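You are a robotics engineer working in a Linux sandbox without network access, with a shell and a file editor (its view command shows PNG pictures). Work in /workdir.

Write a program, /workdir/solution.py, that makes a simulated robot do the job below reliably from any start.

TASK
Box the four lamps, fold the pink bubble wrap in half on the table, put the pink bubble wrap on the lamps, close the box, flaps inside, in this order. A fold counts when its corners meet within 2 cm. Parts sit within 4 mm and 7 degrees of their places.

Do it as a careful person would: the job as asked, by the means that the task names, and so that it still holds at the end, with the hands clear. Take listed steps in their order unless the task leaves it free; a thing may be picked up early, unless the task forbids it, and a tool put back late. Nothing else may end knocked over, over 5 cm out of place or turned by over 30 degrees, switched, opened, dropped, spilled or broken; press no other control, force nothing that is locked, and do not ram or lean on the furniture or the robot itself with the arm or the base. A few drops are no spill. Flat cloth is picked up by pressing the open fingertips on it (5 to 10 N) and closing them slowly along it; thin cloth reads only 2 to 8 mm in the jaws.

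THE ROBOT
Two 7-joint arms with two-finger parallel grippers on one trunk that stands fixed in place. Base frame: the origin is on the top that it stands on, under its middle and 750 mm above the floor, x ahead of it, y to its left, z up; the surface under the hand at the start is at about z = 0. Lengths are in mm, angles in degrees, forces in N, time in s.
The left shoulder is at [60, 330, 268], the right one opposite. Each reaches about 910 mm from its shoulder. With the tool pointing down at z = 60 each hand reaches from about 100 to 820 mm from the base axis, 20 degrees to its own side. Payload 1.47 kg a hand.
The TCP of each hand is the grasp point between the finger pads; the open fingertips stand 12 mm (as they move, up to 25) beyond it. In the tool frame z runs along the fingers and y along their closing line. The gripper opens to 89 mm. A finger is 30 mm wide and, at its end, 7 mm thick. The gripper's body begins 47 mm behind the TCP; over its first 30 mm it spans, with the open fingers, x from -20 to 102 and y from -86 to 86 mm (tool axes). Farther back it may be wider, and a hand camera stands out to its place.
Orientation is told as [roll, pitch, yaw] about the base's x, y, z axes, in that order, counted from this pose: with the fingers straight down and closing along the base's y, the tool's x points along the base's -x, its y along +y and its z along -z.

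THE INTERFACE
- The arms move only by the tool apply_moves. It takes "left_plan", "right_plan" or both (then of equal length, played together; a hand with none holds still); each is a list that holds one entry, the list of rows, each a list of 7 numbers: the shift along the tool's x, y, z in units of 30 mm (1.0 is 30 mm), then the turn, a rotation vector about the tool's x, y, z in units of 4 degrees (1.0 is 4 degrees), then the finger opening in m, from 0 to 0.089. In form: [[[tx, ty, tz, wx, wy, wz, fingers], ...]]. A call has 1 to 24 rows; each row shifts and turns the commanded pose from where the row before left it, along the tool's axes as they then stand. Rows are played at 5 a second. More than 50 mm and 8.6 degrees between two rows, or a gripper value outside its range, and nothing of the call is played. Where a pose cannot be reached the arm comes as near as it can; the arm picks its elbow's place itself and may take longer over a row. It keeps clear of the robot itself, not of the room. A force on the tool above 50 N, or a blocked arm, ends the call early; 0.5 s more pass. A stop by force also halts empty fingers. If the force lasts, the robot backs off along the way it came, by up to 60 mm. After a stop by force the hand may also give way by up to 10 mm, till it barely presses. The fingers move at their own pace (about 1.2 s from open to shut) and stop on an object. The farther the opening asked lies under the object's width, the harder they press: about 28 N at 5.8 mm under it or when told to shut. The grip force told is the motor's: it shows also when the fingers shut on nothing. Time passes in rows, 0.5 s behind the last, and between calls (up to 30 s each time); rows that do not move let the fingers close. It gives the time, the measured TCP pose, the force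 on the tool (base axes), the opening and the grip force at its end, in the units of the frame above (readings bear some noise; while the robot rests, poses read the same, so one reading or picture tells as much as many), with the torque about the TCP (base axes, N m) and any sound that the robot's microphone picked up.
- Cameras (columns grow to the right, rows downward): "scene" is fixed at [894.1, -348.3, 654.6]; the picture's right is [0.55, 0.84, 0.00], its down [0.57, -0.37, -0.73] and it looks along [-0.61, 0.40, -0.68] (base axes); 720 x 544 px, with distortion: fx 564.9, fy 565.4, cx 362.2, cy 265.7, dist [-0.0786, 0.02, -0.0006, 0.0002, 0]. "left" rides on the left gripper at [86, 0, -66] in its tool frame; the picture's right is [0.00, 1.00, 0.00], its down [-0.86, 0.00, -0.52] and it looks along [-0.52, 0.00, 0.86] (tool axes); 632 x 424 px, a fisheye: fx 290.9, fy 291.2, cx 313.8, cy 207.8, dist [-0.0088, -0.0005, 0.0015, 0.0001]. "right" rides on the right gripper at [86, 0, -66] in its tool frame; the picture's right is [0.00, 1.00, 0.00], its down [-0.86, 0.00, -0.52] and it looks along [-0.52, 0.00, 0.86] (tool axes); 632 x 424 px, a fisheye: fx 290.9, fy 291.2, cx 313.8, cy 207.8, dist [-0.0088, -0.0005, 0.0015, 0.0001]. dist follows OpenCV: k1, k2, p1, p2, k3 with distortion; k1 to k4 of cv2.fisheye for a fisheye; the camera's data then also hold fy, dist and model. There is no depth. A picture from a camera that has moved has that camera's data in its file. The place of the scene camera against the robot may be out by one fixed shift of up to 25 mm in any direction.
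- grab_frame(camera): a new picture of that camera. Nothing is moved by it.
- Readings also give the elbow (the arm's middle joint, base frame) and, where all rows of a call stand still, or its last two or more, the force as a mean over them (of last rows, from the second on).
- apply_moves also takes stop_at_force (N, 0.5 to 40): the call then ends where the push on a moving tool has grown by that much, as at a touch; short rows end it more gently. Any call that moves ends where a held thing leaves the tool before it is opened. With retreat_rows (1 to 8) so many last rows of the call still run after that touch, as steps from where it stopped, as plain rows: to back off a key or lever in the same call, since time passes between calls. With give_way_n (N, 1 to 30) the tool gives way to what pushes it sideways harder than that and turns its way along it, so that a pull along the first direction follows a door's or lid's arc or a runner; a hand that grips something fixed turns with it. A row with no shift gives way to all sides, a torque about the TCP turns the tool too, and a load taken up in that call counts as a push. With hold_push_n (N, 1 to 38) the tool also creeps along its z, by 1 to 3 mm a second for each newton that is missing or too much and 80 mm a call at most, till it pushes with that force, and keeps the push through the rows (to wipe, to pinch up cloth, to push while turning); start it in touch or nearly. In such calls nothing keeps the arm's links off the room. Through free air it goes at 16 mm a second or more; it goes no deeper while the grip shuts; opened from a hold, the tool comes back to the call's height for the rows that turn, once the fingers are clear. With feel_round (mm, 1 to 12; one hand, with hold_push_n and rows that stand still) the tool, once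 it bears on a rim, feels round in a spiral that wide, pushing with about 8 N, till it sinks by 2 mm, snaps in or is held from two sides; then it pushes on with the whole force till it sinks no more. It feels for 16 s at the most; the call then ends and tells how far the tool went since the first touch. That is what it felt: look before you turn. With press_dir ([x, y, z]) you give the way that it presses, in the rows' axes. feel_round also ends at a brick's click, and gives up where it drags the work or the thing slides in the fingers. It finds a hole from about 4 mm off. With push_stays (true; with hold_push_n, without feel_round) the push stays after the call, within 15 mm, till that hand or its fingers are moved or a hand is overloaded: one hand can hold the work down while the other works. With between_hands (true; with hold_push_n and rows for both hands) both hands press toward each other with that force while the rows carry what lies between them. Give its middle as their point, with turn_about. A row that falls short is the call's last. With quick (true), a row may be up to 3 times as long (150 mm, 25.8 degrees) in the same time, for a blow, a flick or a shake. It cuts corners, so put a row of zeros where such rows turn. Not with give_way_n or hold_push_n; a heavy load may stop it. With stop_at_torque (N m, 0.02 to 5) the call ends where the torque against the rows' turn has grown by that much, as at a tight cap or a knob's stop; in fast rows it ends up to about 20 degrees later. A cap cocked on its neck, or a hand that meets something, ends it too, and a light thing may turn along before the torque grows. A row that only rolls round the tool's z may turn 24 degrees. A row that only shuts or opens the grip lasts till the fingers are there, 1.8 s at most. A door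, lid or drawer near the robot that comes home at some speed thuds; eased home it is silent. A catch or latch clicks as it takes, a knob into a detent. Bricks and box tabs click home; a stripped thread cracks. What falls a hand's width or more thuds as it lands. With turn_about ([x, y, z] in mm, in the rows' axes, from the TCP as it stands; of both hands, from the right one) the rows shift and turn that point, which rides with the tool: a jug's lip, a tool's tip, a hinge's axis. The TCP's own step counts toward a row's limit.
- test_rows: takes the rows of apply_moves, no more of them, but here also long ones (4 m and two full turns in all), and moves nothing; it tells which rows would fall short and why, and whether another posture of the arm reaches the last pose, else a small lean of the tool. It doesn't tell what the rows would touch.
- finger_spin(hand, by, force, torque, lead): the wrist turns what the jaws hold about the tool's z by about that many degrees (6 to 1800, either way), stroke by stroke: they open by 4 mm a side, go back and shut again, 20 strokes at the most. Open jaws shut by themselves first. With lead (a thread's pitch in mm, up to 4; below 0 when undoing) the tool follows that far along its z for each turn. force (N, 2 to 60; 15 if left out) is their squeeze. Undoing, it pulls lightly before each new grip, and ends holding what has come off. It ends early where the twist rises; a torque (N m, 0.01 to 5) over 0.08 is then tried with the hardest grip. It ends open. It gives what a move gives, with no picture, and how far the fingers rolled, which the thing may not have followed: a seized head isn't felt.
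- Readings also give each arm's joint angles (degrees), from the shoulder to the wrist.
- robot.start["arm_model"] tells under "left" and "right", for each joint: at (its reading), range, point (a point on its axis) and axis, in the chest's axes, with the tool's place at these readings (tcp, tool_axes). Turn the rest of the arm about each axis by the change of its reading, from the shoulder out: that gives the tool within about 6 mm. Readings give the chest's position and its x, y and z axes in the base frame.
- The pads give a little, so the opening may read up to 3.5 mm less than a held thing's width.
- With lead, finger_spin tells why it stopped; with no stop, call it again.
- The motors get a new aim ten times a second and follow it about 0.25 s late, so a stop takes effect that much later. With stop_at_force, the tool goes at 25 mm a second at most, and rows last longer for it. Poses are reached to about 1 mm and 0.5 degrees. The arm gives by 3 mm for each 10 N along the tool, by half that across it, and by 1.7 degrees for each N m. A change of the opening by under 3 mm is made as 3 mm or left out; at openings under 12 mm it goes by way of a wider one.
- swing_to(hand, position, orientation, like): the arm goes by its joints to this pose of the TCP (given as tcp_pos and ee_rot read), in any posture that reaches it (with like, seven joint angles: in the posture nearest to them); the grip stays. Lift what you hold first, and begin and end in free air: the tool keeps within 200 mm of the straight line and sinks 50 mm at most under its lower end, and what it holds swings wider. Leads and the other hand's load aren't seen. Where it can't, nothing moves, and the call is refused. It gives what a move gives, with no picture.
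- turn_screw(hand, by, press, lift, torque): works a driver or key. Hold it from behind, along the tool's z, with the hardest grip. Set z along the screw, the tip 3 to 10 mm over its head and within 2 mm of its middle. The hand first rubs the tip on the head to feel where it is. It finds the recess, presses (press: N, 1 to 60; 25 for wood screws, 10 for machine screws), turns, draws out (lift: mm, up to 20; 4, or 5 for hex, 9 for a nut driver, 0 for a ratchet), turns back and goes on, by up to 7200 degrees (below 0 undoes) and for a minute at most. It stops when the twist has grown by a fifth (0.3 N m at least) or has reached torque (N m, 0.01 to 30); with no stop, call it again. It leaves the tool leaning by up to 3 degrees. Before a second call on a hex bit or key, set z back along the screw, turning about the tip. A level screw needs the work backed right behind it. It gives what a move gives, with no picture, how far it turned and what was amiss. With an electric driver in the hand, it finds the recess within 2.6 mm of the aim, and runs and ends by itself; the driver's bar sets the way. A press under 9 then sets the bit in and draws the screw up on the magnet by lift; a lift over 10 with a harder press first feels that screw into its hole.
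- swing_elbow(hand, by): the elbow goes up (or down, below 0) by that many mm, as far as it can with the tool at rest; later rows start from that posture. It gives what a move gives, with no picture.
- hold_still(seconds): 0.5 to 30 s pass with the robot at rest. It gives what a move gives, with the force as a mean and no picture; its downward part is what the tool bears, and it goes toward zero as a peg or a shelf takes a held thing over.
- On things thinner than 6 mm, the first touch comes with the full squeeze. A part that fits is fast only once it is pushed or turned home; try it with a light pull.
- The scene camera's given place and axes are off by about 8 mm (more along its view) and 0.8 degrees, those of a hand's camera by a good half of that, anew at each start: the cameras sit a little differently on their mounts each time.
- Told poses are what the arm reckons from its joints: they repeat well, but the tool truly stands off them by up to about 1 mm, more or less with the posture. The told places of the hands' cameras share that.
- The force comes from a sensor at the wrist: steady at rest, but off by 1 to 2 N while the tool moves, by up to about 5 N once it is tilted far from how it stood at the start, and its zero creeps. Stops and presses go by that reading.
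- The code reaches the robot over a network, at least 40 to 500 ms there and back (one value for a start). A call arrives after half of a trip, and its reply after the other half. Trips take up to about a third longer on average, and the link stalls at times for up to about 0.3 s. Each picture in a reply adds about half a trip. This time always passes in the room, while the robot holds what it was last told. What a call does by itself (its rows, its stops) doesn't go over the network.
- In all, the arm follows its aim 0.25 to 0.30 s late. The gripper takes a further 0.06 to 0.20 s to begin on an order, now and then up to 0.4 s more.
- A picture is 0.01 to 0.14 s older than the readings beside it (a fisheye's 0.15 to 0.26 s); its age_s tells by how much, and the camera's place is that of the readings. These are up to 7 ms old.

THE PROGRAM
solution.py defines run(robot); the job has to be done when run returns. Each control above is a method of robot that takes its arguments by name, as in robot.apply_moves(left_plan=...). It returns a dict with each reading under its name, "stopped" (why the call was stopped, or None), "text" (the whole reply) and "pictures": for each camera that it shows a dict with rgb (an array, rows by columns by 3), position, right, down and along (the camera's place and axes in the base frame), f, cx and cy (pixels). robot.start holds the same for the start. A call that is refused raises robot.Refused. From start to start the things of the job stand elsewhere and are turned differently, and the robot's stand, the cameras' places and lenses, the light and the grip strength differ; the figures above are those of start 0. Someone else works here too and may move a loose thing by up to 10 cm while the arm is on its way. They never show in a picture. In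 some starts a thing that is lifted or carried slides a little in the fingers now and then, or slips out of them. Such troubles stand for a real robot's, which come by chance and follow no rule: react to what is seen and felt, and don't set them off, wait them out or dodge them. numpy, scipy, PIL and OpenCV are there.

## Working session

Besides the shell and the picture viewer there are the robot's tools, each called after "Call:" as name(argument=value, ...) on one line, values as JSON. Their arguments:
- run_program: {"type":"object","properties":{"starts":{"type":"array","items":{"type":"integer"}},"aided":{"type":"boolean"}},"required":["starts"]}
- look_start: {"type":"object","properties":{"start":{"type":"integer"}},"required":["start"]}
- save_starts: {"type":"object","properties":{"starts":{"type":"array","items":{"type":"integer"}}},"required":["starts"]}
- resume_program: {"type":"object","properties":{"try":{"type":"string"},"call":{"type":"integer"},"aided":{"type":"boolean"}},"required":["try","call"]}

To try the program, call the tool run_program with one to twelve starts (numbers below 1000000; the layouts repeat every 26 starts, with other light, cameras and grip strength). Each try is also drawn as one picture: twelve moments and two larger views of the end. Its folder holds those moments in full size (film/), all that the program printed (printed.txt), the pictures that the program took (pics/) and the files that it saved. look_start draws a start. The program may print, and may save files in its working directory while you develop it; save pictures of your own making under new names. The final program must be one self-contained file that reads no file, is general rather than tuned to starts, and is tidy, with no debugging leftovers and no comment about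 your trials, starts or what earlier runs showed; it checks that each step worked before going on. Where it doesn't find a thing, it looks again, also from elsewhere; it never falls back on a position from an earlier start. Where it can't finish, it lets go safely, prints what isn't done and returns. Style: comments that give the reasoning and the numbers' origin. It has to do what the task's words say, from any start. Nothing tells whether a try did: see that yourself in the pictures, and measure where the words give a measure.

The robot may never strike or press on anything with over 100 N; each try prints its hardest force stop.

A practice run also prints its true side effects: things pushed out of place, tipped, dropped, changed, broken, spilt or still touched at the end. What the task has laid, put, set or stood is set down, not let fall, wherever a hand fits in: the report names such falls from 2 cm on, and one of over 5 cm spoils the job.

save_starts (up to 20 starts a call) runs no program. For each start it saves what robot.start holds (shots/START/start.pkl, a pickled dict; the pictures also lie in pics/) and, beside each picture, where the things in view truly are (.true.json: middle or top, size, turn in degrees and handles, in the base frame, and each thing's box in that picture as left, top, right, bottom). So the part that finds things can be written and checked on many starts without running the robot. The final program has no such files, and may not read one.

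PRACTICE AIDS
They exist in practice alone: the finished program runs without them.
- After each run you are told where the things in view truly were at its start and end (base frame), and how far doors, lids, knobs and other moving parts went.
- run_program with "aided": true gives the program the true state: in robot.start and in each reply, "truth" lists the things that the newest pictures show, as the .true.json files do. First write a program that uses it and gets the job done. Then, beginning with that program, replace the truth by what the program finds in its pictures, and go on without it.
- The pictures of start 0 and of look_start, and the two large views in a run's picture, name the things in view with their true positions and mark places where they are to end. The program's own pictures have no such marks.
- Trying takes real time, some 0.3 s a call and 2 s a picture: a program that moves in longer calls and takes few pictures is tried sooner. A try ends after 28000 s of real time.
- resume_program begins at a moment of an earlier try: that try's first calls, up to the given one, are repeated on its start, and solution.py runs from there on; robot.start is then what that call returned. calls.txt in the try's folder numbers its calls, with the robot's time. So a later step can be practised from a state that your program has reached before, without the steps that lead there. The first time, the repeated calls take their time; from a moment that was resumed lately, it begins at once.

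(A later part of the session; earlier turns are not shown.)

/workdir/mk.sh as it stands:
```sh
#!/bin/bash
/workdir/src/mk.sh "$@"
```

```bash
cd /workdir; cat src/b_vision.py
```

```text
# ---------------------------------------------------------------- pictures

def chroma(rgb):
    """(log red/green, log blue/green): shade leaves it alone and a colour cast only shifts it."""
    logs = np.log(np.maximum(rgb, 0) + 2.)
    return np.stack([logs[..., 0] - logs[..., 1], logs[..., 2] - logs[..., 1]], -1)


def nearness(tint, wanted, radius):
    return np.clip(1.5 - np.linalg.norm(tint - wanted, axis=-1) / radius, 0, 1)


class Camera:
    """What is learnt about a hand camera in this run: its colour cast and how it sits on its mount.

    The colours are chromas measured in hand-camera pictures, counted from the table's wood or
    from the box's pale inside. Each colour test gives 0 (no) to 1 (yes).
    """
    PALE_FROM_WOOD = np.array([-.21, .355])
    BLUER = np.array([-.3, 1])  # the way from the card's colour to the film's

    def __init__(self):
        self.mount = np.zeros(6)  # shift (mm) and turn (degrees) from the told place, in its own axes
        self.calibrated = False
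        self.wood = np.array([.2, -.47])
        self.pale = self.wood + self.PALE_FROM_WOOD

    def balance(self, view):
        """Takes the commonest woody colour in a wide view of the table for the wood."""
        tints = chroma(cv2.blur(view.rgb, (5, 5)))[20:250:3, 120:510:3].reshape(-1, 2)
        for radius in (.25, .15, .1, .1):
            near = tints[np.linalg.norm(tints - self.wood, axis=1) < radius]
            if len(near):
                self.wood = np.median(near, 0)
        self.pale = self.wood + self.PALE_FROM_WOOD

    def table(self, rgb):
        return nearness(chroma(rgb), self.wood, .22)

    def pink(self, rgb):
        return nearness(chroma(rgb) - self.wood, (.28, .56), .25)

    def blue(self, rgb):
        """The bin's rim. The added grey mutes its shaded outer wall, which is blue only in patches."""
        return np.clip(((chroma(rgb + 12) - self.wood) @ (-1, 1) - 1) / .3, 0, 1)

    def card(self, rgb):
        return nearness(chroma(rgb), self.pale, .17)

    def outer_card(self, rgb):
        return nearness(chroma(rgb) - self.wood, (-.15, .08), .1)

    def film(self, rgb):
        """The lamps' clear wrapping, as against the wood."""
        return nearness(chroma(rgb) - self.wood, (-.235, .46), .2)

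    def film_in_box(self, rgb):
        """The same as against the card, than which it is only 0.11 bluer."""
        tint = chroma(rgb) - self.pale
        bluer = tint @ self.BLUER / .11
        return np.clip(2 * bluer - .5, 0, 1) * (bluer < 2.5) * (np.abs(tint[..., 0] + .03) < .14)


class View:
    """One picture of a hand camera, with the pose of the hand that took it."""

    def __init__(self, camera, picture, tcp, axes, opening):
        self.camera, self.picture = camera, picture
        self.rgb = picture['rgb'].astype(np.float32)
        self.smooth = cv2.GaussianBlur(self.rgb, (0, 0), 1.)
        self.told_place = np.array(picture['position'], float)
        self.told_axes = Rotation.from_matrix(np.column_stack([picture[k] for k in ('right', 'down', 'along')]))
        # What can be used: the lens's circle (60 degrees round its axis), less the gripper.
        self.free = np.zeros(self.rgb.shape[:2], np.uint8)
        cv2.circle(self.free, (int(picture['cx']), int(picture['cy'])), int(1.04 * picture['f']), 1, -1)
        self.free[:2] = self.free[-50:] = 0
        gap, end = opening / 2, tip(opening)
        blade = [(gap - 2, end + 1), (gap + 11, end + 1), (gap + 19, end - 30), (gap - 2, end - 45)]
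        links = [(gap + 3, end - 30), (gap + 26, end - 30), (95, -47), (gap + 3, -50)]
        for side in (-1, 1):
            for part in (blade, links):
                self.hide(tcp + np.array([(x, side * y, z) for x in (-16, 16) for y, z in part]) @ axes.T)

    @property
    def place(self):
        return self.told_place + self.told_axes.apply(self.camera.mount[:3])

    def project(self, points):
        """Pixels of points in the base frame, by OpenCV's fisheye model."""
        axes = (self.told_axes * Rotation.from_rotvec(np.radians(self.camera.mount[3:]))).as_matrix()
        x, y, z = np.moveaxis((points - self.place) @ axes, -1, 0)
        radius = np.hypot(x, y) + 1e-9
        angle = np.arctan2(radius, z)
        lens = self.picture
        scale = angle * np.polyval([*lens['dist'][::-1], 1], np.minimum(angle, 1.5) ** 2) / radius
        return np.stack([lens['cx'] + lens['f'] * scale * x, lens['cy'] + lens['fy'] * scale * y], -1)

    def hide(self, corners):
        """Leaves out what lies behind a convex body."""
        cv2.fillConvexPoly(self.free, cv2.convexHull(self.project(corners).astype(np.int32)), 0)

    def hide_colour(self, colour):
        self.free[cv2.dilate(colour(self.camera, self.smooth), np.ones((5, 5))) > .5] = 0

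    @staticmethod
    def sample(image, pixels):
        """The image at any array of pixels; cv2.remap wants them as a picture of limited size."""
        flat = pixels.reshape(-1, 2).astype(np.float32)
        rows = np.pad(flat, ((0, -len(flat) % 1024), (0, 0))).reshape(-1, 1024, 2)
        values = cv2.remap(image, rows, None, cv2.INTER_LINEAR).reshape(-1, *image.shape[2:])
        return values[:len(flat)].reshape(*pixels.shape[:-1], *image.shape[2:])

    def chart(self, points, colour):
        """For each point +1 if it shows in this colour, -1 if in another, 0 if it is hidden."""
        pixels = self.project(points)
        score = colour(self.camera, self.sample(self.smooth, pixels))
        return ((2 * score - 1) * (self.sample(self.free, pixels) > 0)).astype(np.float32)

    def share(self, points, colour):
        """Which part of the points that can be seen shows in this colour."""
        chart = self.chart(points, colour)
        return (chart > 0).sum() / max(1, (chart != 0).sum())

    def edges(self, outline, colour, reach):
        """Looks across an outline, up to `reach` pixels either way, for where the colour ends."""
        points, along, outward = outline
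        pixels = self.project(points)
        tangent = self.project(points + along) - pixels
        tangent /= np.linalg.norm(tangent, axis=1, keepdims=True) + 1e-9
        normal = tangent[:, ::-1] * (-1, 1)
        normal *= np.sign(((self.project(points + outward) - pixels) * normal).sum(1, keepdims=True))
        steps = np.arange(-reach - 4, reach + 4.1, .5)
        lines = pixels[:, None] + normal[:, None] * steps[None, :, None]
        profile = np.mean([self.sample(self.rgb, lines + tangent[:, None] * k) for k in (-1.5, -.5, .5, 1.5)], 0)
        free = self.sample(self.free, lines) > 0
        # The best step in the colour's score, over 3.5 pixels on either side, the nearer the better.
        sums = np.pad(np.cumsum(colour(self.camera, profile), 1), ((0, 0), (1, 0)))
        i, row = np.arange(8, len(steps) - 8), np.arange(len(points))
        drop = (sums[:, i - 1] - sums[:, i - 8] - sums[:, i + 9] + sums[:, i + 2]) / 7
        drop *= free[:, i - 8] & free[:, i] & free[:, i + 8]
        best = np.argmax(drop - .2 * np.abs(steps[i]) / reach, 1)
        found, index = drop[row, best] > .45, i[best]
        # The score is not linear in the pixel values, so the edge itself is put where the raw
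        # colours are mixed half and half.
        for _ in range(2):
            index = np.clip(index, 8, len(steps) - 9)
            window = profile[row[:, None], index[:, None] + np.arange(-8, 9)]
            inner, outer = window[:, :4].mean(1, keepdims=True), window[:, -4:].mean(1, keepdims=True)
            mix = ((window[:, 4:13] - outer) * (inner - outer)).sum(2) / (((inner - outer) ** 2).sum(2) + 1)
            offset = steps[index] + (np.clip(mix, -.2, 1.2).sum(1) - 4.5) / 2
            index = np.round((offset - steps[0]) * 2).astype(int)
        visible = free[:, len(steps) // 2 - 8] & free[:, len(steps) // 2 + 8]
        return Edges(found, visible, pixels + normal * offset[:, None], normal)


Edges = namedtuple('Edges', 'found visible pixels normal')


# ---------------------------------------------------------------- shapes
# A shape has parameters that begin with (x, y, yaw), with `spread`, how far each may stray from
# a guess; an outline for the fine fit; and a template, at one height, for the coarse search.
# The sizes were measured by fitting these outlines to calibrated pictures.

def trace(*lines):
    """Points, directions and outward directions along lines given as (from, to, outward, count)."""
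    points, along, outward = [], [], []
    for start, end, out, count in lines:
        points.append(start + (end - start) * ((np.arange(count) + .5) / count)[:, None])
        along += [unit(end - start)] * count
        outward += [out] * count
    return np.vstack(points), np.array(along), np.array(outward)


def rectangle(u, v, half_u, half_v, rim):
    """Template: +1 inside, -1 in a rim round it."""
    return 2. * ((abs(u) < half_u) & (abs(v) < half_v)) - ((abs(u) < half_u + rim) & (abs(v) < half_v + rim))


class Box(Frame):
    """The mailer box, 200 x 182 x 60: u runs along the lid's hinge, v from the front wall to it.

    Parameters: x, y, yaw and the angles of the lid, the -u flap and the +u flap (0 is shut).
    """
    colour, height, period, span = Camera.card, 60, 360, 320
    rest, spread, slack = (182, 180, 152), (20, 20, 5, 4, 4, 4), 1.5
    INSIDE = 98  # from the middle to the inner face of a side wall

    def on_lid(self, angle, u, r):
        """The point r from the hinge; the tuck's crease is at r = 176."""
        return self.at(u, 91 - r * cosd(angle), 62 + r * sind(angle))

    def on_flap(self, side, angle, v, r):
        return self.at(side * (100 - r * cosd(angle)), v, 58 + r * sind(angle))

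    def hide_in(self, view):
        """Takes the open box out of a view: a lamp's film can hardly be told from its pale card."""
        view.hide(self.at(*np.meshgrid((-103, 103), (-94, 94), (0, 62))).reshape(-1, 3))
        view.hide(self.at(*np.meshgrid((-103, 103), (91, 280), (52, 85))).reshape(-1, 3))
        for side, reach, z in ((-1, 179, 58), (1, 170, 95)):
            view.hide(np.array([self.at(side * u, v, h) for u, h in ((100, 58), (reach, z)) for v in (-85, 90)]))

    def covers(self, point, margin):
        return bool(self.footprint(*self.local(point), margin))

    @staticmethod
    def footprint(u, v, margin):
        body_and_lid = (abs(u) < 100 + margin) & (v > -91 - margin) & (v < 275 + margin)
        return body_and_lid | (u > -176 - margin) & (u < 167 + margin) & (abs(v - 3) < 85 + margin)

    @classmethod
    def template(cls, u, v):
        """The inside counts for nothing, since it may be filled."""
        return 2. * cls.footprint(u, v, 0) - cls.footprint(u, v, 25) - ((abs(u) < 95) & (abs(v) < 86))

    def lid_sides(self, angle):
        return [(self.on_lid(angle, side * 99.7, 8), self.on_lid(angle, side * 99.7, 170), side * self.u, 16)
                for side in (-1, 1)]

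    @classmethod
    def outline(cls, pose, eye):
        box = cls(pose)
        lines = [(box.at(-95, -91, 60), box.at(95, -91, 60), -box.v, 20), *box.lid_sides(pose[3])]
        for side, angle in ((-1, pose[4]), (1, pose[5])):
            # A flap's ends, its free edge and the sides of its slot.
            for v0, r0, v1, r1, out, count in (
                    (-82, 8, -82, 72, -box.v, 10), (87.2, 12, 87.2, 72, box.v, 10),
                    (-77, 76, 82, 76, side * box.u, 16),
                    (-35, 42.8, 42, 42.8, side * box.u, 8), (-35, 53.9, 42, 53.9, -side * box.u, 8)):
                lines.append((box.on_flap(side, angle, v0, r0), box.on_flap(side, angle, v1, r1), out, count))
        return trace(*lines)


class OpenLid(Box):
    """The box at its closing place, known by its lid alone, so that the flaps may stand anyhow."""
    period, spread = 60, (20, 20, 5, 15, 4, 4)

    @staticmethod
    def template(u, v):
        return rectangle(u, v - 185, 100, 94, 25) * (v > 91)

    @classmethod
    def outline(cls, pose, eye):
        """The lid's sides and the end of the tuck, which is 30 long and stands at 68 degrees to the lid."""
        box, bend = cls(pose), pose[3] - 68
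        end = box.on_lid(pose[3], 0, 176) + 30 * (UP * sind(bend) - box.v * cosd(bend))
        return trace((end - box.u * 75, end + box.u * 75, box.v, 20), *box.lid_sides(pose[3]))


class LoweredLid(OpenLid):
    """The same with the lid shut or ajar, known by its outer face. Perspective tells its angle."""
    colour, rest = Camera.outer_card, (8, 0, 0)

    @staticmethod
    def template(u, v):
        return rectangle(u, v, 100, 90, 25)

    @classmethod
    def outline(cls, pose, eye):
        box = cls(pose)
        ends = [(box.on_lid(pose[3], -90, r), box.on_lid(pose[3], 90, r), side * box.v, 16) for r, side in ((0, 1), (178, -1))]
        return trace(*ends, *box.lid_sides(pose[3]))


class Bin(Frame):
    """The blue bin's rim: 395 along u, 261 along v, 128 high."""
    colour, height, period, span = Camera.blue, 128, 180, 260
    rest, spread, slack = (), (20, 20, 5), 3

    def clearance(self, point):
        """How far a point on the box's side of the bin is from the rim."""
        return abs(self.local(point)[1]) - 130

    @staticmethod
    def template(u, v):
        return rectangle(u, v, 197, 130, 25) - ((abs(u) < 170) & (abs(v) < 105))

    @classmethod
    def outline(cls, pose, eye):
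        rim = cls(pose)
        return trace(*[(rim.at(-150, s * 130.5, 128), rim.at(150, s * 130.5, 128), s * rim.v, 16) for s in (-1, 1)],
                     *[(rim.at(s * 197.5, -85, 128), rim.at(s * 197.5, 85, 128), s * rim.u, 16) for s in (-1, 1)])


class FlatWrap(Frame):
    """The pink sheet lying open: 165 along u, 310 along v."""
    colour, height, period, span = Camera.pink, 3, 180, 200
    rest, spread, slack = (), (30, 30, 10), 1.5

    @staticmethod
    def template(u, v):
        return rectangle(u, v, 82, 155, 20)

    @classmethod
    def outline(cls, pose, eye):
        sheet = cls(pose)
        return trace(*[(sheet.at(s * 82.3, -148, 3), sheet.at(s * 82.3, 148, 3), s * sheet.u, 30) for s in (-1, 1)],
                     *[(sheet.at(-76, s * 154.8, 3), sheet.at(76, s * 154.8, 3), s * sheet.v, 18) for s in (-1, 1)])


class FoldedWrap(Frame):
    """The sheet folded in half: the free edges lie at -v, and at +v the fold stands as a 45 mm loop.

    Parameters: the middle of the fold, the yaw, the width near the free edges and the length.
    """
    colour, height, period, span = Camera.pink, 15, 180, 200
    rest, spread, slack = (175, 136), (30, 30, 10, 15, 20), 5

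    @staticmethod
    def template(u, v):
        return rectangle(u, v + 68, 87, 69, 20)

    @classmethod
    def outline(cls, pose, eye):
        """The fold is wavy, so only its middle is used, where the fingers will take it."""
        sheet, half, end = cls(pose), pose[3] / 2, -pose[4]
        return trace((sheet.at(-20, 0, 26), sheet.at(20, 0, 26), sheet.v, 10),
                     (sheet.at(-70, end, 5), sheet.at(70, end, 5), -sheet.v, 12),
                     *[(sheet.at(s * half, end + 22, 6), sheet.at(s * half, end + 66, 14), s * sheet.u, 12) for s in (-1, 1)])


class Lamp(Frame):
    """A wrapped lamp, lying along u: an oval bar 42 high that tapers to an edge at each end.

    Parameters: x, y, yaw, length and width as they show, and the height of its axis.
    """
    colour, height, period, span = Camera.film, 22, 180, 110
    rest, spread, slack = (152, 41, 20), (20, 20, 10, 20, 10, .01), 4
    BULGE = 5.6  # the jaws meet the highest bubbles, which stand this much beyond the mean outline

    @staticmethod
    def template(u, v):
        return rectangle(u, v, 70, 20, 14) * (abs(u) < 70)

    @classmethod
    def outline(cls, pose, eye):
        lamp, lines = cls(pose), []
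        half, wide, z = pose[3] / 2, pose[4] / 2, pose[5]
        for side in (-1, 1):
            # Where the line of sight grazes the oval.
            out = unit(np.cross(lamp.u, lamp.at(0, side * wide, z) - eye))
            out *= np.sign(out @ lamp.v * side)
            v, rise = np.array([wide ** 2 * (out @ lamp.v), 18 ** 2 * out[2]]) / np.hypot(wide * (out @ lamp.v), 18 * out[2])
            lines.append((lamp.at(18 - half, v, z + rise), lamp.at(half - 18, v, z + rise), out, 16))
            lines.append((lamp.at(side * half, -wide / 2, z + 2), lamp.at(side * half, wide / 2, z + 2), side * lamp.u, 7))
        return trace(*lines)


# ---------------------------------------------------------------- finding things

def fit(shape, views, guess, reaches=(14, 6, 4)):
    """Fits a shape to the edges in some views of one camera, and its mount too while that is unknown.

    Gives the parameters and their support: the part of the visible outline that met an edge.
    That is taken apart for the edges along u and along v, since either kind alone lets it slide.
    """
    camera, size = views[0].camera, len(guess)
    prior, spread = np.array(guess, float), np.array(shape.spread, float)
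    if not camera.calibrated:
        # A hand camera is told to be off by about 4 mm and 0.5 degrees.
        camera.mount = np.zeros(6)
        prior, spread = np.r_[prior, camera.mount], np.r_[spread, 4, 4, 4, .5, .5, .5]
    now = prior

    def misses(values):
        if not camera.calibrated:
            camera.mount = values[size:]
        return np.concatenate([
            ((view.project(shape.outline(values, view.place)[0]) - seen.pixels) * seen.normal).sum(1)
            for view, seen in zip(views, edges)])

    for reach in reaches:
        edges = [view.edges(shape.outline(now, view.place), shape.colour, reach) for view in views]
        found = np.concatenate([seen.found for seen in edges])
        for step in range(5):
            # Gauss-Newton, with weights that shut out false edges more and more.
            miss = misses(now)
            slope = np.stack([(misses(now + nudge) - miss) / .05 for nudge in np.eye(len(now)) * .05], 1)
            weight = found / (1 + (miss / max(.6 * shape.slack, reach / 2 ** step)) ** 2) ** 2
            now = now - np.linalg.solve(slope.T @ (slope * weight[:, None]) + np.diag(spread ** -2),
                                        slope.T @ (weight * miss) + (now - prior) / spread ** 2)
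    met = found & (np.abs(misses(now)) < shape.slack)
    visible = np.concatenate([seen.visible for seen in edges])
    along_u = np.tile(np.abs(shape.outline(now, views[0].place)[1] @ level(now[2])) > .7, len(views))
    support = min((met & visible & kind).sum() / max(8, (visible & kind).sum()) for kind in (along_u, ~along_u))
    return now[:size], support


def candidates(shape, view, count, apart_by=40):
    """The best places for a shape's template on a chart of the table, at 4 mm and 4 degrees."""
    grid = np.stack([*np.meshgrid(np.arange(60., 800, 4), np.arange(-860., 640, 4), indexing='ij'),
                     np.full((185, 375), float(shape.height))], -1)
    chart = view.chart(grid, shape.colour)
    x, y = np.meshgrid(*[np.arange(-(shape.span // 4), shape.span // 4 + 1) * 4.] * 2, indexing='ij')
    best, best_yaw = np.full(chart.shape, -1.), np.zeros(chart.shape)
    for yaw in np.arange(-shape.period / 2, shape.period / 2, 4):
        kernel = shape.template(x * cosd(yaw) + y * sind(yaw), y * cosd(yaw) - x * sind(yaw))
        kernel = kernel / np.where(kernel > 0, kernel[kernel > 0].sum(), -kernel[kernel < 0].sum()) / 2
        score = cv2.filter2D(chart, -1, kernel.astype(np.float32), borderType=cv2.BORDER_CONSTANT)
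        best_yaw[score > best] = yaw
        best = np.maximum(best, score)
    for _ in range(count):
        peak = np.unravel_index(best.argmax(), best.shape)
        if best[peak] < .3:
            return
        yield np.array([*grid[peak][:2], best_yaw[peak], *shape.rest])
        best[np.linalg.norm(grid - grid[peak], axis=-1) < apart_by] = -1


def locate(shape, view, guess=None):
    """The shape's parameters, or None: where it was last seen if it is still there, else anywhere."""
    if guess is not None:
        pose, support = fit(shape, [view], guess)
        if support > .45:
            return pose
    fits = [fit(shape, [view], pose) for pose in candidates(shape, view, 4)]
    pose, support = max(fits, key=lambda result: result[1], default=(None, 0))
    return pose if support > .45 else None


def table_beside(view, lamp, distance):
    """How much table shows along a lamp's -v and +v sides, at a distance from its outline."""
    along = np.arange(-50, 51, 5)
    return [view.share(Frame(lamp).at(along, side * (lamp[4] / 2 + distance), 20), Camera.table) for side in (-1, 1)]


def find_lamps(view, free_sides):
    """Every clear bar of a lamp's size (they show 131 to 168 long and 34 to 47 wide) on the table."""
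    lamps = []
    fits = [fit(Lamp, [view], guess, reaches=(24, 14, 6)) for guess in candidates(Lamp, view, 12, apart_by=30)]
    for pose, support in sorted(fits, key=lambda result: -result[1]):
        sized = 115 < pose[3] < 182 and 27 < pose[4] < 54
        # A wall of the white tray looks much the same, but has not the table on both sides.
        alone = sum(share > .3 for share in table_beside(view, pose, 7)) >= free_sides
        if support > .6 and sized and alone and all(apart(pose, other) > 30 for other in lamps):
            lamps.append(pose)
    return lamps


def learn_card(view, pose):
    """Takes the card's colour from the open lid, where the picture shows it."""
    u, r = np.meshgrid(np.arange(-80, 81, 10), np.arange(15, 120, 10))
    points = Box(pose).on_lid(pose[3], u, r)
    pixels = view.project(points[view.chart(points, Camera.card) > 0])
    if len(pixels) > 30:
        view.camera.pale = np.median(chroma(view.sample(view.smooth, pixels)), 0)


def lamp_columns(view, box):
    """For each mm across the box's inside, how much of its middle 100 mm along v is lamp."""
    u, v = np.meshgrid(np.arange(-Box.INSIDE, Box.INSIDE + 1), np.arange(-50, 51, 2))
    return (view.chart(box.at(u, v, 28), Camera.film_in_box) > 0).mean(0)
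```

```bash
cd /workdir; cat src/z_harness.py; cat src/mk.sh; cat dev/sm.sh dev/pairs.sh dev/lay.sh; ls runs/071_start1125; cat runs/071_start1125/notes.txt | head -40; cat runs/071_start1125/printed.txt
```

```text
# ================= practice harness (never part of the final file) =================
import pickle, copy, functools, traceback
np.set_printoptions(precision=1, suppress=True, linewidth=200)
LOG, TRUTH, STATES, STACK = [], {}, {}, []
TRACE = open('trace.txt', 'w')
class Tap:
    def __init__(s, robot):
        s.r, s.start, s.Refused, s.n = robot, robot.start, robot.Refused, 0; s.take(robot.start)
    def take(s, rep):
        tr = rep.get('truth') or []
        if isinstance(tr, dict): tr = tr.get('things', tr)
        for t in tr:
            n = t['name']
            if 'wrapped lamp' in n: n = 'lamp%d' % round(max(t['size']))
            old = TRUTH.get(n)
            if old and (n in ('pink bubble wrap', 'mailer box') or n[:4] == 'lamp' and n != 'lamps') and 'left_tcp_pos' in rep:
                d = np.subtract(t['centre'], old['centre']); near = min(norm(np.subtract(rep[h+'_tcp_pos'], c)) for h in SHOULDER for c in (t['centre'], old['centre']))
                if norm(d) > 3: print(s.n, STACK[-1:], n, old['centre'], '->', t['centre'], 'hand %.0f' % near, np.array(rep['left_tcp_pos']).round(), np.array(rep['right_tcp_pos']).round(), file=TRACE, flush=True)
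            TRUTH[n] = t
        if STACK and STACK[-1] in ('lay_in_box', 'fold_flap', 'take_by_fold', 'lay_folded', 'even_edges') and 'left_tcp_pos' in rep: print('W', s.n, STACK[-1], wst(), file=TRACE, flush=True)
        if rep.get('heard') and 'thud' not in str(rep['heard']): print('  HEARD', rep['heard'], rep.get('clock'))
        if rep.get('stopped') and 'as was asked' not in rep['stopped']: print('  STOP', s.n, rep['stopped'][:150])
        return rep
    def __getattr__(s, name):
        def call(**kw):
            s.n += 1; return s.take(getattr(s.r, name)(**kw))
        return call
def say(*a): print(*a, file=NOTES, flush=True)
def wst():
    w = TRUTH.get('pink bubble wrap')
    if not w: return ''
    C = np.array(w['own_corners']); ex = unit(C[3]-C[0]); ey = np.cross(UP, ex); b = TRUTH.get('mailer box'); loc = ''
    if b and apart(w['centre'], b['centre']) < 110:
        f = Frame([*b['centre'][:2], b['yaw']]); loc = ' in box c(%d,%d) yaw%d ' % (*f.local(np.array(w['centre'])), heading(ex)-b['yaw']) + ' '.join('(%d,%d,%d)' % (*f.local(c), c[2]) for c in C)
    d = [(int((C[i]-C[j])@ex), int((C[i]-C[j])@ey)) for i, j in ((1, 0), (2, 3))]
    (a, b), (c, e) = d
    return 'wrap top%d dx%+.0f dy%+.0f rot%+.0f gaps %.0f %.0f' % (w['top_z'], (a+c)/2, (b+e)/2, e-b, norm(C[0]-C[1]), norm(C[2]-C[3])) + loc
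def bst(job):
    b = TRUTH.get('mailer box')
    if not b or job.box is None: return ''
    return 'boxerr %s ' % (job.box[:3]-[*b['centre'][:2], b['yaw']]) + ' '.join('%s%.0f' % (k[11:13], TRUTH[k]['now']) for k in sorted(TRUTH) if k.startswith('mailer box '))
def lst(job):
    b = TRUTH.get('mailer box')
    if not b: return ''
    f = Frame([*b['centre'][:2], b['yaw']])
    return ' '.join('%s(%d,%d,%d)' % (n[4:], *f.local(np.array(t['centre'])), t['centre'][2]) for n, t in TRUTH.items() if n[:4] == 'lamp' and n != 'lamps' and apart(t['centre'], f.centre) < 130)
def tapped(name):
    f = getattr(Job, name)
    @functools.wraps(f)
    def g(job, *a, **k):
        STACK.append(name); arms = job.arms
        STATES[arms.robot.n] = STATES.get(arms.robot.n) or dict(at=name, bin=job.bin, box=copy.deepcopy(job.box), wrap=copy.deepcopy(job.wrap), lane=job.lane, closing=job.closing, opening=dict(arms.opening), cams={h: dict(vars(c)) for h, c in arms.cameras.items()})
        pickle.dump(STATES, open('states.pkl', 'wb')); n0 = arms.robot.n
        try: r = f(job, *a, **k)
        except Setback as e: say('  '*len(STACK)+name, n0, 'SETBACK', e); raise
        finally: STACK.pop()
        extra = ''
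        if name in ('calibrate',): extra = '%s %s' % (r, arms.cameras[a[0]].mount)
        elif name == 'survey': extra = 'lane %.0f bin %s %s' % (job.lane, job.bin, bst(job))
        elif name in ('see_box', 'drag_box', 'nudge_box'): extra = '%s %s %s' % (job.box, bst(job), lst(job))
        elif name == 'see_lamps': extra = ' '.join(str(p[:5]) for p in r)
        elif name == 'pick_lamp': extra = '%s %s w%.1f f%.1f' % (a[0], r[:5], arms.width(a[0]), arms.squeeze(a[0]))
        elif name == 'lamp_offset': extra = '%.1f' % r
        elif name == 'put_lamp': extra = 'u%.0f high %.0f %s' % (a[2], arms.place[a[0]][2]-60-job.lamp_grasp_height(a[1]), lst(job))
        elif name == 'spread': extra = '%s %s %s' % (*a, lst(job))
        elif name in ('see_fold', 'see_wrap', 'pinch_middle', 'take_by_fold'): extra = '%s w%.1f %s' % (job.wrap, arms.width('left'), wst())
        else: extra = '%s %s %s' % (r if isinstance(r, (bool, float, np.bool_, tuple, np.ndarray, list)) else '', wst(), bst(job))
        say('  '*len(STACK)+name, '%d-%d t%.0f' % (n0, arms.robot.n, arms.reading['clock']), extra)
        if name in LOUD: print(name, extra)
        return r
    setattr(Job, name, g)
LOUD = ()
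for name, f in list(vars(Job).items()):
    if callable(f) and not isinstance(f, staticmethod) and name[0] != '_' and name not in ('wide_views', 'spot_box', 'on_lid', 'right_tips_at', 'bring_box', 'bring_box_to_pack', 'bring_box_to_close'): tapped(name)
plain_look = Arms.look
def look(arms, hand):
    v = plain_look(arms, hand)
    LOG.append(dict(tag=STACK[-1] if STACK else '', stack=list(STACK), n=arms.robot.n, cam=hand, truth=copy.deepcopy(TRUTH), p=arms.tcp(hand), R=arms.tool_axes(hand), g=arms.width(hand), camera=dict(vars(v.camera))))
    pickle.dump(LOG, open('log.pkl', 'wb'))
    return v
Arms.look = look
plain_run = run
def run(robot):
    global NOTES
    NOTES = open('notes.txt', 'w')
    STATES['model'] = {k: robot.start[k] for k in ('arm_model', 'chest position')}
    vary(robot)
    plain_run(Tap(robot))
    print('END', wst()[:60])
def vary(robot): pass
#!/bin/bash
# mk.sh [extra files] : practice build ; mk.sh final : the final file
cd /workdir/src
if [ "$1" = final ]; then cat a_geom.py b_vision.py c_arms.py d_job.py > ../solution.py; else cat a_geom.py b_vision.py c_arms.py d_job.py z_harness.py "$@" > ../solution.py; fi
cat a_geom.py b_vision.py c_arms.py d_job.py > /workdir/dev/sol.py
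python3 -m py_compile ../solution.py
#!/bin/bash
# summary of the wrap's state through the runs of one batch
cd /workdir/runs
for d in $1_*; do echo -n "${d#*_} $(grep VARY $d/notes.txt | cut -c6-) "; python3 - $d <<'P'
import sys,re
o=[];last=None
for l in open(sys.argv[1]+'/notes.txt'):
    k=l.split()[0]; m=re.search(r'dx(\S+) dy(\S+) rot(\S+) gaps (\d+) (\d+)(?: in box c(\S+) yaw(\S+))?',l)
    if 'SETBACK' in l and l.startswith('  '+k): o.append('!'+l.split('SETBACK')[1].strip()[:40])
    if m and k in('see_fold','lay_in_box','fold_flaps','tuck_in'):
        t='%s %s %s g%d'%(m[1],m[2],m[3],max(int(m[4]),int(m[5])))
        if k=='see_fold':
            if t==last: continue
            last=t; t='V%.0f '%float(re.search(r'\[(.*?)\]',l)[1].split()[4])+t
        if k in('lay_in_box','tuck_in'): t+=' c%s y%s'%(m[6],m[7])
        if k=='tuck_in': t+=' '+' '.join(re.findall(r'(?:li|tu)\d+',l))
        o.append(t)
print(' | '.join(o))
P
done
#!/bin/bash
cd /workdir/runs; for d in $1_*; do echo -n "${d#*_} $(grep VARY $d/notes.txt | cut -c6-) "; python3 - $d <<'P'
import sys,re
o=[]
f=lambda dy,rot:'(%+d,%+d)'%(int(dy)-int(rot)/2,int(dy)+int(rot)/2)
for l in open(sys.argv[1]+'/trace.txt'):
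    m=re.match(r'W \d+ (\w+) wrap top(\d+) dx(\S+) dy(\S+) rot(\S+)',l)
    if m and int(m[2])<100: o.append((m[1],f(m[4],m[5])))
for k in ('lay_folded','take_by_fold','lay_in_box'):
    x=[b for a,b in o if a==k]
    print(''.join({'lay_folded':x[1:],'take_by_fold':x[:1]+x[-1:],'lay_in_box':x[:3]}[k]),end=' | ')
x=[b for a,b in o if a=='fold_flap']; print(x[-1:] and x[-1],end=' | ')
N=open(sys.argv[1]+'/notes.txt').read()
m=re.findall(r'tuck_in.*dx(\S+) dy(\S+) rot(\S+) gaps (\d+) (\d+) in box c(\S+)',N)
if m: m=m[-1]; print('dx',m[0],f(m[1],m[2]),'G',max(int(m[3]),int(m[4])),'c',m[5],end='')
m=re.findall(r'take_by_fold.*',N); t=re.findall(r'see_fold.*gaps (\d+) (\d+)',N)
print(' table',t and max(map(int,t[-1])),'setbacks',len(re.findall(r'^  \w+ \d+ SETBACK',N,re.M)))
P
done
#!/bin/bash
cd /workdir/src
python3 res.py ../x/p3.py 057_start1060:243 057_start1055:224 057_start1052:225 063_start1111:224 >/dev/null
calls.txt
film
film.png
log.pkl
notes.txt
pics
printed.txt
solution.py
states.pkl
trace.txt
VARY 36.0 8
  survey 1-4 t10 lane -114 bin [ 391.2 -429.4   -6. ] boxerr [-3.7 -3.6 -0.3] li181 ri152 tu68
  see_box 4-7 t15 [324.6 -65.4 -14.4 180.6 178.9 152.3] boxerr [-3.4 -4.4 -0.4] le180 li181 ri152 tu68 
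  drag_box 7-17 t35 [330.  -62.7 -13.8 180.7 175.3 152.1] boxerr [-170.    48.3   76.2] le180 li181 ri152 tu68 
  see_box 17-26 t49 [ 495.2 -114.2  -90.2  181.3  179.7  151.6] boxerr [-4.8 -3.2 -0.2] le180 li181 ri152 tu68 
  calibrate 26-38 t66 [ 499.4 -111.1  -89.8  181.3  180.2  151.5] [-2.5 -6.6 12.1  0.3  0.3 -0.4]
  see_wrap 42-45 t77 [535.5 210.7  -0.2] w88.9 wrap top3 dx+0 dy-310 rot+0 gaps 310 310
  calibrate 45-58 t96 [538.8 214.4  -0. ] [-2.7 -3.7 -6.4 -0.2 -0.1 -0.2]
get_ready 0-58 t96  wrap top3 dx+0 dy-310 rot+0 gaps 310 310 boxerr [-0.6 -0.1  0.2] le180 li181 ri152 tu68
  see_box 58-62 t103 [ 499.4 -111.2  -89.9  181.3  180.7  151.3] boxerr [-0.6 -0.2  0.1] le180 li181 ri152 tu68 
  see_lamps 62-65 t108 [309.8 209.8   3.1 164.1  33.5] [360.  276.6  -3.  127.8  38.6] [216.1  99.7  -3.4 149.9  47.4] [339.4 359.9   0.6 163.6  47.8]
  pick_lamp 65-73 t124 left [338.8 359.8   0.1 166.4  45.6] w47.5 f11.9
  draw_out 73-73 t124 False wrap top3 dx+0 dy-310 rot+0 gaps 310 310 boxerr [-0.6 -0.2  0.1] le180 li181 ri152 tu68
    lamp_offset 76-76 t130 1.8
    box_stayed 76-76 t130 True wrap top3 dx+0 dy-310 rot+0 gaps 310 310 boxerr [-0.6 -0.2  0.1] le180 li181 ri152 tu68
  put_lamp 73-80 t139 u57 high 4 170(57,-1,24)
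    see_box 80 SETBACK swing_to was refused: it found no way there; nothing moved
  box_lamps 58 SETBACK swing_to was refused: it found no way there; nothing moved
let_go 82-84 t143  wrap top3 dx+0 dy-310 rot+0 gaps 310 310 boxerr [-0.6  1.8  0.1] le180 li181 ri152 tu68
  see_box 84-88 t150 [ 499.2 -113.2  -89.6  181.3  180.8  151.5] boxerr [-0.8 -0.2  0.4] le180 li181 ri152 tu68 170(57,-1,24)
  see_lamps 88-91 t155 [309.6 210.    3.1 164.1  33.5] [359.8 276.6  -3.  127.8  38.4] [216.1  99.7  -3.5 150.2  47.5]
  pick_lamp 91-98 t168 right [214.9  99.9  -3.5 155.   45.3] w48.3 f13.0
  draw_out 98-98 t168 False wrap top3 dx+0 dy-310 rot+0 gaps 310 310 boxerr [-0.8 -0.2  0.4] le180 li181 ri152 tu68
    lamp_offset 101-101 t173 0.5
    box_stayed 101-101 t173 True wrap top3 dx+0 dy-310 rot+0 gaps 310 310 boxerr [-0.8 -0.2  0.4] le180 li181 ri152 tu68
  put_lamp 98-105 t182 u-57 high 4 170(57,0,24) 158(-56,0,24)
  see_box 105-109 t186 [ 499.1 -110.5  -89.8  181.7  180.4  151.3] boxerr [ 0.1 -0.5  0.2] le180 li182 ri152 tu68 170(57,0,24) 158(-56,0,24)
  spread 109-114 t200 [-31.  30.] [-48.  47.] 170(71,0,24) 158(-72,0,24)
  see_box 114-118 t205 [ 498.9 -109.7  -89.9  182.   180.5  151.2] boxerr [-0.1  0.3  0.1] le180 li182 ri152 tu68 170(71,0,24) 158(-72,0,24)
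  see_lamps 118-121 t210 [309.5 210.    3.1 164.   33.5] [359.5 276.6  -3.  127.4  38.6]
  pick_lamp 121-128 t223 right [309.2 210.    2.9 168.1  34.7] w36.1 f8.9
  draw_out 128-128 t223 False wrap top3 dx+0 dy-310 rot+0 gaps 310 310 boxerr [-0.1  0.3  0.1] le180 li182 ri152 tu68
    lamp_offset 131-131 t229 0.9
    box_stayed 131-131 t229 True wrap top3 dx+0 dy-310 rot+0 gaps 310 310 boxerr [-0.1  0.3  0.1] le180 li182 ri152 tu68
  put_lamp 128-135 t237 u8 high 4 170(71,0,24) 171(7,0,24) 158(-72,0,24)
  see_box 135-139 t242 [ 498.9 -109.5  -89.9  182.   180.6  151.8] boxerr [-0.1  0.5  0.1] le180 li182 ri152 tu68 170(71,0,24) 171(7,0,24) 158(-72,0,24)
  spread 139-144 t255 [-45. -11.] [-47.   7.] 170(72,0,24) 171(28,-1,24) 158(-71,0,24)
  see_box 144-148 t261 [ 498.6 -108.   -90.   183.8  180.8  152. ] boxerr [-0.4  0.   0. ] le180 li184 ri152 tu68 170(72,0,24) 171(28,-1,24) 158(-71,0,24)
  see_lamps 148-151 t265 [359.7 277.   -3.1 127.7  38.2]
  pick_lamp 151-158 t280 right [359.  277.3  -2.4 131.5  38.6] w39.9 f9.3
Could not box the four lamps: swing_to was refused: it found no way there; nothing moved
Done.
END wrap top57 dx-4 dy+3 rot+16 gaps 8 14 in box c(-1,0) yaw-3 (
```

```bash
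cd /workdir; sed -n 78,90p runs/071_start1125/calls.txt | cut -c1-330; grep -l "was refused" runs/0[4-7]*/printed.txt | head -30; grep -h "Could not" runs/0[5-7]*/printed.txt | sort | uniq -c | sort -rn | head -30
```

```text
78 135.3 s apply_moves
79 137.1 s apply_moves
80 138.8 s apply_moves
81 140.3 s apply_moves
82 142.3 s apply_moves
83 143.4 s apply_moves
84 146.4 s swing_to
85 148.7 s swing_to
86 150.0 s hold_still
87 150.4 s grab_frame
88 153.3 s swing_to
89 154.7 s hold_still
90 155.0 s grab_frame
runs/044_start3/printed.txt
runs/048_start0/printed.txt
runs/048_start1/printed.txt
runs/048_start2/printed.txt
runs/048_start20/printed.txt
runs/048_start24/printed.txt
runs/048_start4/printed.txt
runs/048_start5/printed.txt
runs/048_start7/printed.txt
runs/048_start8/printed.txt
runs/048_start9/printed.txt
runs/053_start872/printed.txt
runs/053_start899/printed.txt
runs/054_start872/printed.txt
runs/071_start1125/printed.txt
     10 Could not box the four lamps: the box is not to be seen under the lamp
      8 Could not box the four lamps: swing_to was refused: it found no way there; nothing moved
      4 Could not box the four lamps: the fingers met something beside the lamp
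      3 Could not put the wrap on the lamps: the wrap is no longer where it was seen
      3 Could not close the box: swing_to was refused: it found no way there; nothing moved
      3 Could not box the four lamps: a lamp is not to be seen
      1 Could not close the box: the lid does not stay shut
      1 Could not box the four lamps: the lamp is not in the fingers
```

```bash
cd /workdir; dev/pairs.sh 071; for s in 1114 1120; do echo == $s; grep "^W" runs/071_start$s/trace.txt | grep -E "lay_in_box|fold_flap" | cut -c1-200; grep -E "lower_lid|tuck_in" runs/071_start$s/notes.txt | cut -c1-200; done
```

```text
start1112 40.0 8 (-19,-8)(-19,-8) | (-19,-8)(-10,+2) | (-12,+0)(-18,-9)(-11,+3) | (-5,+13) | dx +0 (-9,+13) G 15 c (2,1) table 20 setbacks 0
start1114 40.0 8 (-12,-7)(-9,-2) | (-9,-2)(-7,+0) | (-11,+5)(-12,-2)(-2,+10) | (+0,+18) | dx -4 (-3,+19) G 21 c (1,-4) table 11 setbacks 0
start1115 36.0 8 (-19,-8)(-13,-3) | (-13,-3)(-10,+6) | (-12,+4)(-14,-5)(-6,+6) | (-2,+14) | dx +0 (-9,+15) G 16 c (3,0) table 13 setbacks 0
start1117 36.0 8 (-18,-14)(-10,-5) | (+2,+9)(-8,+0) | (-9,+1)(-11,-1)(+2,+12) | (+1,+14) | dx -6 (-2,+12) G 15 c (-3,-5) table 12 setbacks 0
start1118 40.0 8 (-21,-6)(-7,+7) | (-3,+13)(-12,+4) | (-11,+5)(-18,-5)(-11,+7) | (-6,+12) | dx +0 (-7,+11) G 13 c (0,0) table 14 setbacks 0
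start1119 36.0 8 (-25,-7)(-14,+2) | (-12,+4)(-17,+3) | (-15,+0)(-21,-9)(-13,+3) | (-7,+11) | dx +2 (-12,+12) G 14 c (2,0) table 14 setbacks 0
start1120 36.0 8 (-17,-9)(-10,-1) | (-4,+8)(-11,+3) | (-12,+8)(-15,+1)(-11,+7) | (-5,+17) | dx +0 (-7,+19) G 21 c (2,-2) table 11 setbacks 0
start1121 36.0 8 (-20,-3)(-8,+8) | (-6,+12)(-14,+8) | (-12,+8)(-15,+3)(-8,+18) | (-3,+17) | dx +6 (-9,+13) G 16 c (-5,-2) table 14 setbacks 0
start1125 36.0 8 (-22,-9)(-14,-1) | (-14,-1)(-15,-1) | (-14,+2)(-19,-4)(-8,+8) | (-3,+13) | dx -4 (-5,+11) G 14 c (-1,0) table 15 setbacks 1
start1131 40.0 8 (-19,-13)(-13,-7) | (-13,-7)(-12,-2) | (-14,-2)(-17,-5)(-11,+3) | (-4,+12) | dx +0 (-10,+10) G 13 c (3,1) table 15 setbacks 0
start1139 36.0 8 (-19,-12)(-10,-2) | (-1,+11)(-12,+0) | (-14,+4)(-19,+0)(-14,+6) | (-10,+12) | dx +4 (-12,+12) G 15 c (-1,-4) table 13 setbacks 0
start1142 40.0 8 (-16,-12)(-13,-9) | (-13,-9)(-11,-3) | (-12,-2)(-18,-9)(-7,+9) | (-1,+11) | dx -2 (-4,+10) G 12 c (0,1) table 14 setbacks 0
== 1114
W 225 lay_in_box wrap top263 dx-8 dy-22 rot-19 gaps 18 42 in box c(7,-44) yaw7 (-73,-65,137) (-80,-79,146) (85,-76,147) (84,-43,120)
W 226 lay_in_box wrap top263 dx-8 dy-24 rot-17 gaps 21 43 in box c(6,-43) yaw7 (-73,-63,137) (-80,-80,147) (85,-75,147) (83,-41,119)
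W 227 lay_in_box wrap top263 dx-6 dy-24 rot-11 gaps 24 42 in box c(6,-43) yaw6 (-74,-60,136) (-80,-80,147) (85,-74,147) (83,-42,119)
W 229 lay_in_box wrap top75 dx-2 dy-3 rot+16 gaps 12 8 in box c(6,-8) yaw-3 (-75,-71,41) (-77,-82,46) (86,-75,50) (89,-81,46)
W 230 lay_in_box wrap top88 dx-7 dy-7 rot+10 gaps 14 9 in box c(4,-14) yaw-3 (-75,-72,37) (-83,-84,36) (82,-83,47) (90,-81,44)
W 231 lay_in_box wrap top85 dx-6 dy+4 rot+13 gaps 9 14 in box c(4,-8) yaw-3 (-75,-72,37) (-82,-75,41) (83,-70,49) (90,-81,44)
W 232 lay_in_box wrap top85 dx-6 dy+4 rot+13 gaps 9 14 in box c(4,-8) yaw-3 (-75,-72,37) (-82,-75,41) (83,-70,49) (90,-81,44)
W 240 fold_flap wrap top85 dx-6 dy+4 rot+13 gaps 9 14 in box c(4,-8) yaw-3 (-75,-72,37) (-82,-75,41) (83,-70,49) (90,-81,44)
W 241 fold_flap wrap top85 dx-6 dy+4 rot+13 gaps 9 14 in box c(4,-8) yaw-3 (-75,-72,37) (-82,-75,41) (83,-70,49) (90,-81,44)
W 242 fold_flap wrap top85 dx-6 dy+4 rot+13 gaps 9 14 in box c(4,-8) yaw-3 (-75,-72,37) (-82,-75,41) (83,-70,49) (90,-81,44)
W 243 fold_flap wrap top90 dx+4 dy+9 rot+30 gaps 9 27 in box c(5,-4) yaw-2 (-74,-72,37) (-69,-79,40) (92,-56,56) (89,-80,45)
W 244 fold_flap wrap top84 dx+3 dy+6 rot+29 gaps 11 23 in box c(6,-5) yaw-2 (-75,-72,39) (-71,-82,43) (92,-60,56) (89,-80,45)
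W 245 fold_flap wrap top85 dx+3 dy+6 rot+29 gaps 11 24 in box c(5,-5) yaw-2 (-75,-72,39) (-71,-82,43) (92,-60,57) (89,-80,45)
W 246 fold_flap wrap top91 dx+2 dy+9 rot+28 gaps 8 25 in box c(5,-4) yaw-2 (-75,-72,37) (-71,-78,41) (91,-57,55) (89,-80,45)
W 247 fold_flap wrap top91 dx+2 dy+9 rot+28 gaps 8 25 in box c(5,-4) yaw-2 (-75,-72,37) (-71,-78,41) (91,-57,55) (89,-80,45)
W 252 fold_flap wrap top91 dx+2 dy+9 rot+28 gaps 8 25 in box c(5,-4) yaw-2 (-75,-72,37) (-71,-78,41) (91,-57,55) (89,-80,45)
W 253 fold_flap wrap top91 dx+2 dy+9 rot+28 gaps 8 25 in box c(5,-4) yaw-2 (-75,-72,37) (-71,-78,41) (91,-57,55) (89,-80,45)
W 254 fold_flap wrap top91 dx+2 dy+9 rot+28 gaps 8 25 in box c(5,-4) yaw-2 (-75,-72,37) (-71,-78,41) (91,-57,55) (89,-80,45)
W 255 fold_flap wrap top67 dx-6 dy+6 rot+13 gaps 9 17 in box c(0,-3) yaw0 (-74,-76,37) (-81,-75,42) (82,-61,49) (90,-75,44)
W 256 fold_flap wrap top66 dx-7 dy+7 rot+14 gaps 8 18 in box c(0,-3) yaw0 (-74,-76,38) (-81,-76,42) (82,-61,50) (90,-76,45)
W 257 fold_flap wrap top66 dx-7 dy+7 rot+14 gaps 8 18 in box c(0,-3) yaw0 (-74,-76,38) (-81,-76,42) (82,-61,50) (90,-76,45)
W 258 fold_flap wrap top74 dx-5 dy+9 rot+18 gaps 7 21 in box c(1,-3) yaw0 (-74,-76,37) (-79,-75,42) (84,-57,50) (90,-76,44)
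W 259 fold_flap wrap top74 dx-5 dy+9 rot+18 gaps 7 21 in box c(1,-3) yaw0 (-74,-76,37) (-79,-75,42) (84,-57,50) (90,-76,44)
  lower_lid 263-271 t460  wrap top60 dx-4 dy+7 rot+18 gaps 7 18 in box c(1,-3) yaw0 (-74,-76,39) (-78,-78,44) (85,-59,50) (90,-76,45) boxerr [-1.8  2.4  0.1] le3 li36 ri3 tu68
  tuck_in 271-282 t539  wrap top57 dx-4 dy+8 rot+22 gaps 6 21 in box c(1,-4) yaw-1 (-75,-75,40) (-79,-78,44) (84,-59,50) (89,-79,45) boxerr [-2.8 -1.6  0.1] le1 li0 ri1 tu88
== 1120
W 219 lay_in_box wrap top262 dx-2 dy-28 rot-1 gaps 31 43 in box c(7,-41) yaw1 (-72,-48,134) (-76,-77,144) (88,-73,150) (84,-42,120)
W 220 lay_in_box wrap top262 dx-3 dy-29 rot+0 gaps 32 42 in box c(7,-41) yaw1 (-72,-47,133) (-77,-77,144) (88,-73,149) (84,-42,120)
W 221 lay_in_box wrap top262 dx-2 dy-29 rot+2 gaps 33 41 in box c(7,-41) yaw1 (-72,-46,133) (-77,-77,144) (88,-72,149) (84,-42,120)
W 223 lay_in_box wrap top72 dx+2 dy-2 rot+21 gaps 14 10 in box c(7,-9) yaw-4 (-77,-70,41) (-74,-83,46) (90,-73,50) (88,-82,45)
W 224 lay_in_box wrap top87 dx-1 dy-7 rot+16 gaps 15 5 in box c(3,-12) yaw-4 (-79,-67,40) (-81,-82,38) (83,-79,48) (85,-81,44)
W 225 lay_in_box wrap top85 dx-0 dy-2 rot+19 gaps 11 10 in box c(3,-8) yaw-5 (-79,-66,41) (-81,-77,41) (84,-72,49) (85,-81,44)
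W 226 lay_in_box wrap top85 dx-0 dy-2 rot+19 gaps 11 10 in box c(3,-8) yaw-5 (-79,-66,41) (-81,-77,41) (84,-72,49) (85,-81,44)
W 234 fold_flap wrap top85 dx-0 dy-2 rot+19 gaps 11 10 in box c(3,-8) yaw-5 (-79,-66,41) (-81,-77,41) (84,-72,49) (85,-81,44)
W 235 fold_flap wrap top85 dx-0 dy-2 rot+19 gaps 11 10 in box c(3,-8) yaw-5 (-79,-66,41) (-81,-77,41) (84,-72,49) (85,-81,44)
W 236 fold_flap wrap top85 dx-0 dy-2 rot+19 gaps 11 10 in box c(3,-8) yaw-5 (-79,-66,41) (-81,-77,41) (84,-72,49) (85,-81,44)
W 237 fold_flap wrap top89 dx+7 dy+4 rot+33 gaps 15 25 in box c(5,-4) yaw-5 (-79,-65,40) (-71,-78,42) (92,-59,56) (84,-80,45)
W 238 fold_flap wrap top83 dx+6 dy+2 rot+32 gaps 17 23 in box c(5,-4) yaw-5 (-79,-65,41) (-72,-80,44) (91,-63,57) (84,-81,45)
W 239 fold_flap wrap top84 dx+6 dy+2 rot+31 gaps 17 23 in box c(5,-4) yaw-5 (-79,-65,41) (-72,-80,44) (91,-63,58) (84,-80,45)
W 240 fold_flap wrap top89 dx+6 dy+6 rot+32 gaps 13 25 in box c(5,-3) yaw-5 (-79,-65,40) (-72,-76,42) (91,-58,54) (84,-80,45)
W 241 fold_flap wrap top89 dx+6 dy+6 rot+32 gaps 13 25 in box c(5,-3) yaw-5 (-79,-65,40) (-72,-76,42) (91,-58,54) (84,-80,45)
W 246 fold_flap wrap top89 dx+6 dy+6 rot+32 gaps 13 25 in box c(5,-3) yaw-5 (-79,-65,40) (-72,-76,42) (91,-58,54) (84,-80,45)
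W 247 fold_flap wrap top89 dx+6 dy+6 rot+32 gaps 13 25 in box c(5,-3) yaw-5 (-79,-65,40) (-72,-76,42) (91,-58,54) (84,-80,45)
W 248 fold_flap wrap top89 dx+6 dy+6 rot+32 gaps 13 25 in box c(5,-3) yaw-5 (-79,-65,40) (-72,-76,42) (91,-58,54) (84,-80,45)
W 249 fold_flap wrap top68 dx-2 dy+4 rot+18 gaps 7 16 in box c(1,-2) yaw-2 (-78,-69,39) (-81,-74,43) (83,-62,49) (86,-76,43)
W 250 fold_flap wrap top66 dx-2 dy+4 rot+17 gaps 7 14 in box c(1,-2) yaw-2 (-78,-69,39) (-81,-74,43) (83,-63,50) (85,-76,45)
W 251 fold_flap wrap top66 dx-2 dy+4 rot+17 gaps 7 14 in box c(1,-2) yaw-2 (-78,-69,39) (-81,-74,43) (83,-63,50) (85,-76,45)
W 252 fold_flap wrap top73 dx-1 dy+6 rot+23 gaps 6 20 in box c(2,-2) yaw-2 (-77,-69,39) (-78,-74,43) (85,-58,50) (86,-77,44)
W 253 fold_flap wrap top73 dx-1 dy+6 rot+23 gaps 6 20 in box c(2,-2) yaw-2 (-77,-69,39) (-78,-74,43) (85,-58,50) (86,-77,44)
  lower_lid 257-265 t417  wrap top60 dx+0 dy+4 rot+23 gaps 9 18 in box c(1,-2) yaw-3 (-79,-68,40) (-78,-76,44) (85,-60,50) (85,-77,45) boxerr [-1.   2.3 -0.1] le3 li36 ri3 tu68
  tuck_in 265-276 t495  wrap top57 dx+0 dy+6 rot+26 gaps 9 21 in box c(2,-2) yaw-4 (-79,-67,41) (-78,-75,44) (85,-59,50) (85,-79,45) boxerr [-1.  -1.7 -0.1] le1 li0 ri1 tu88
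```

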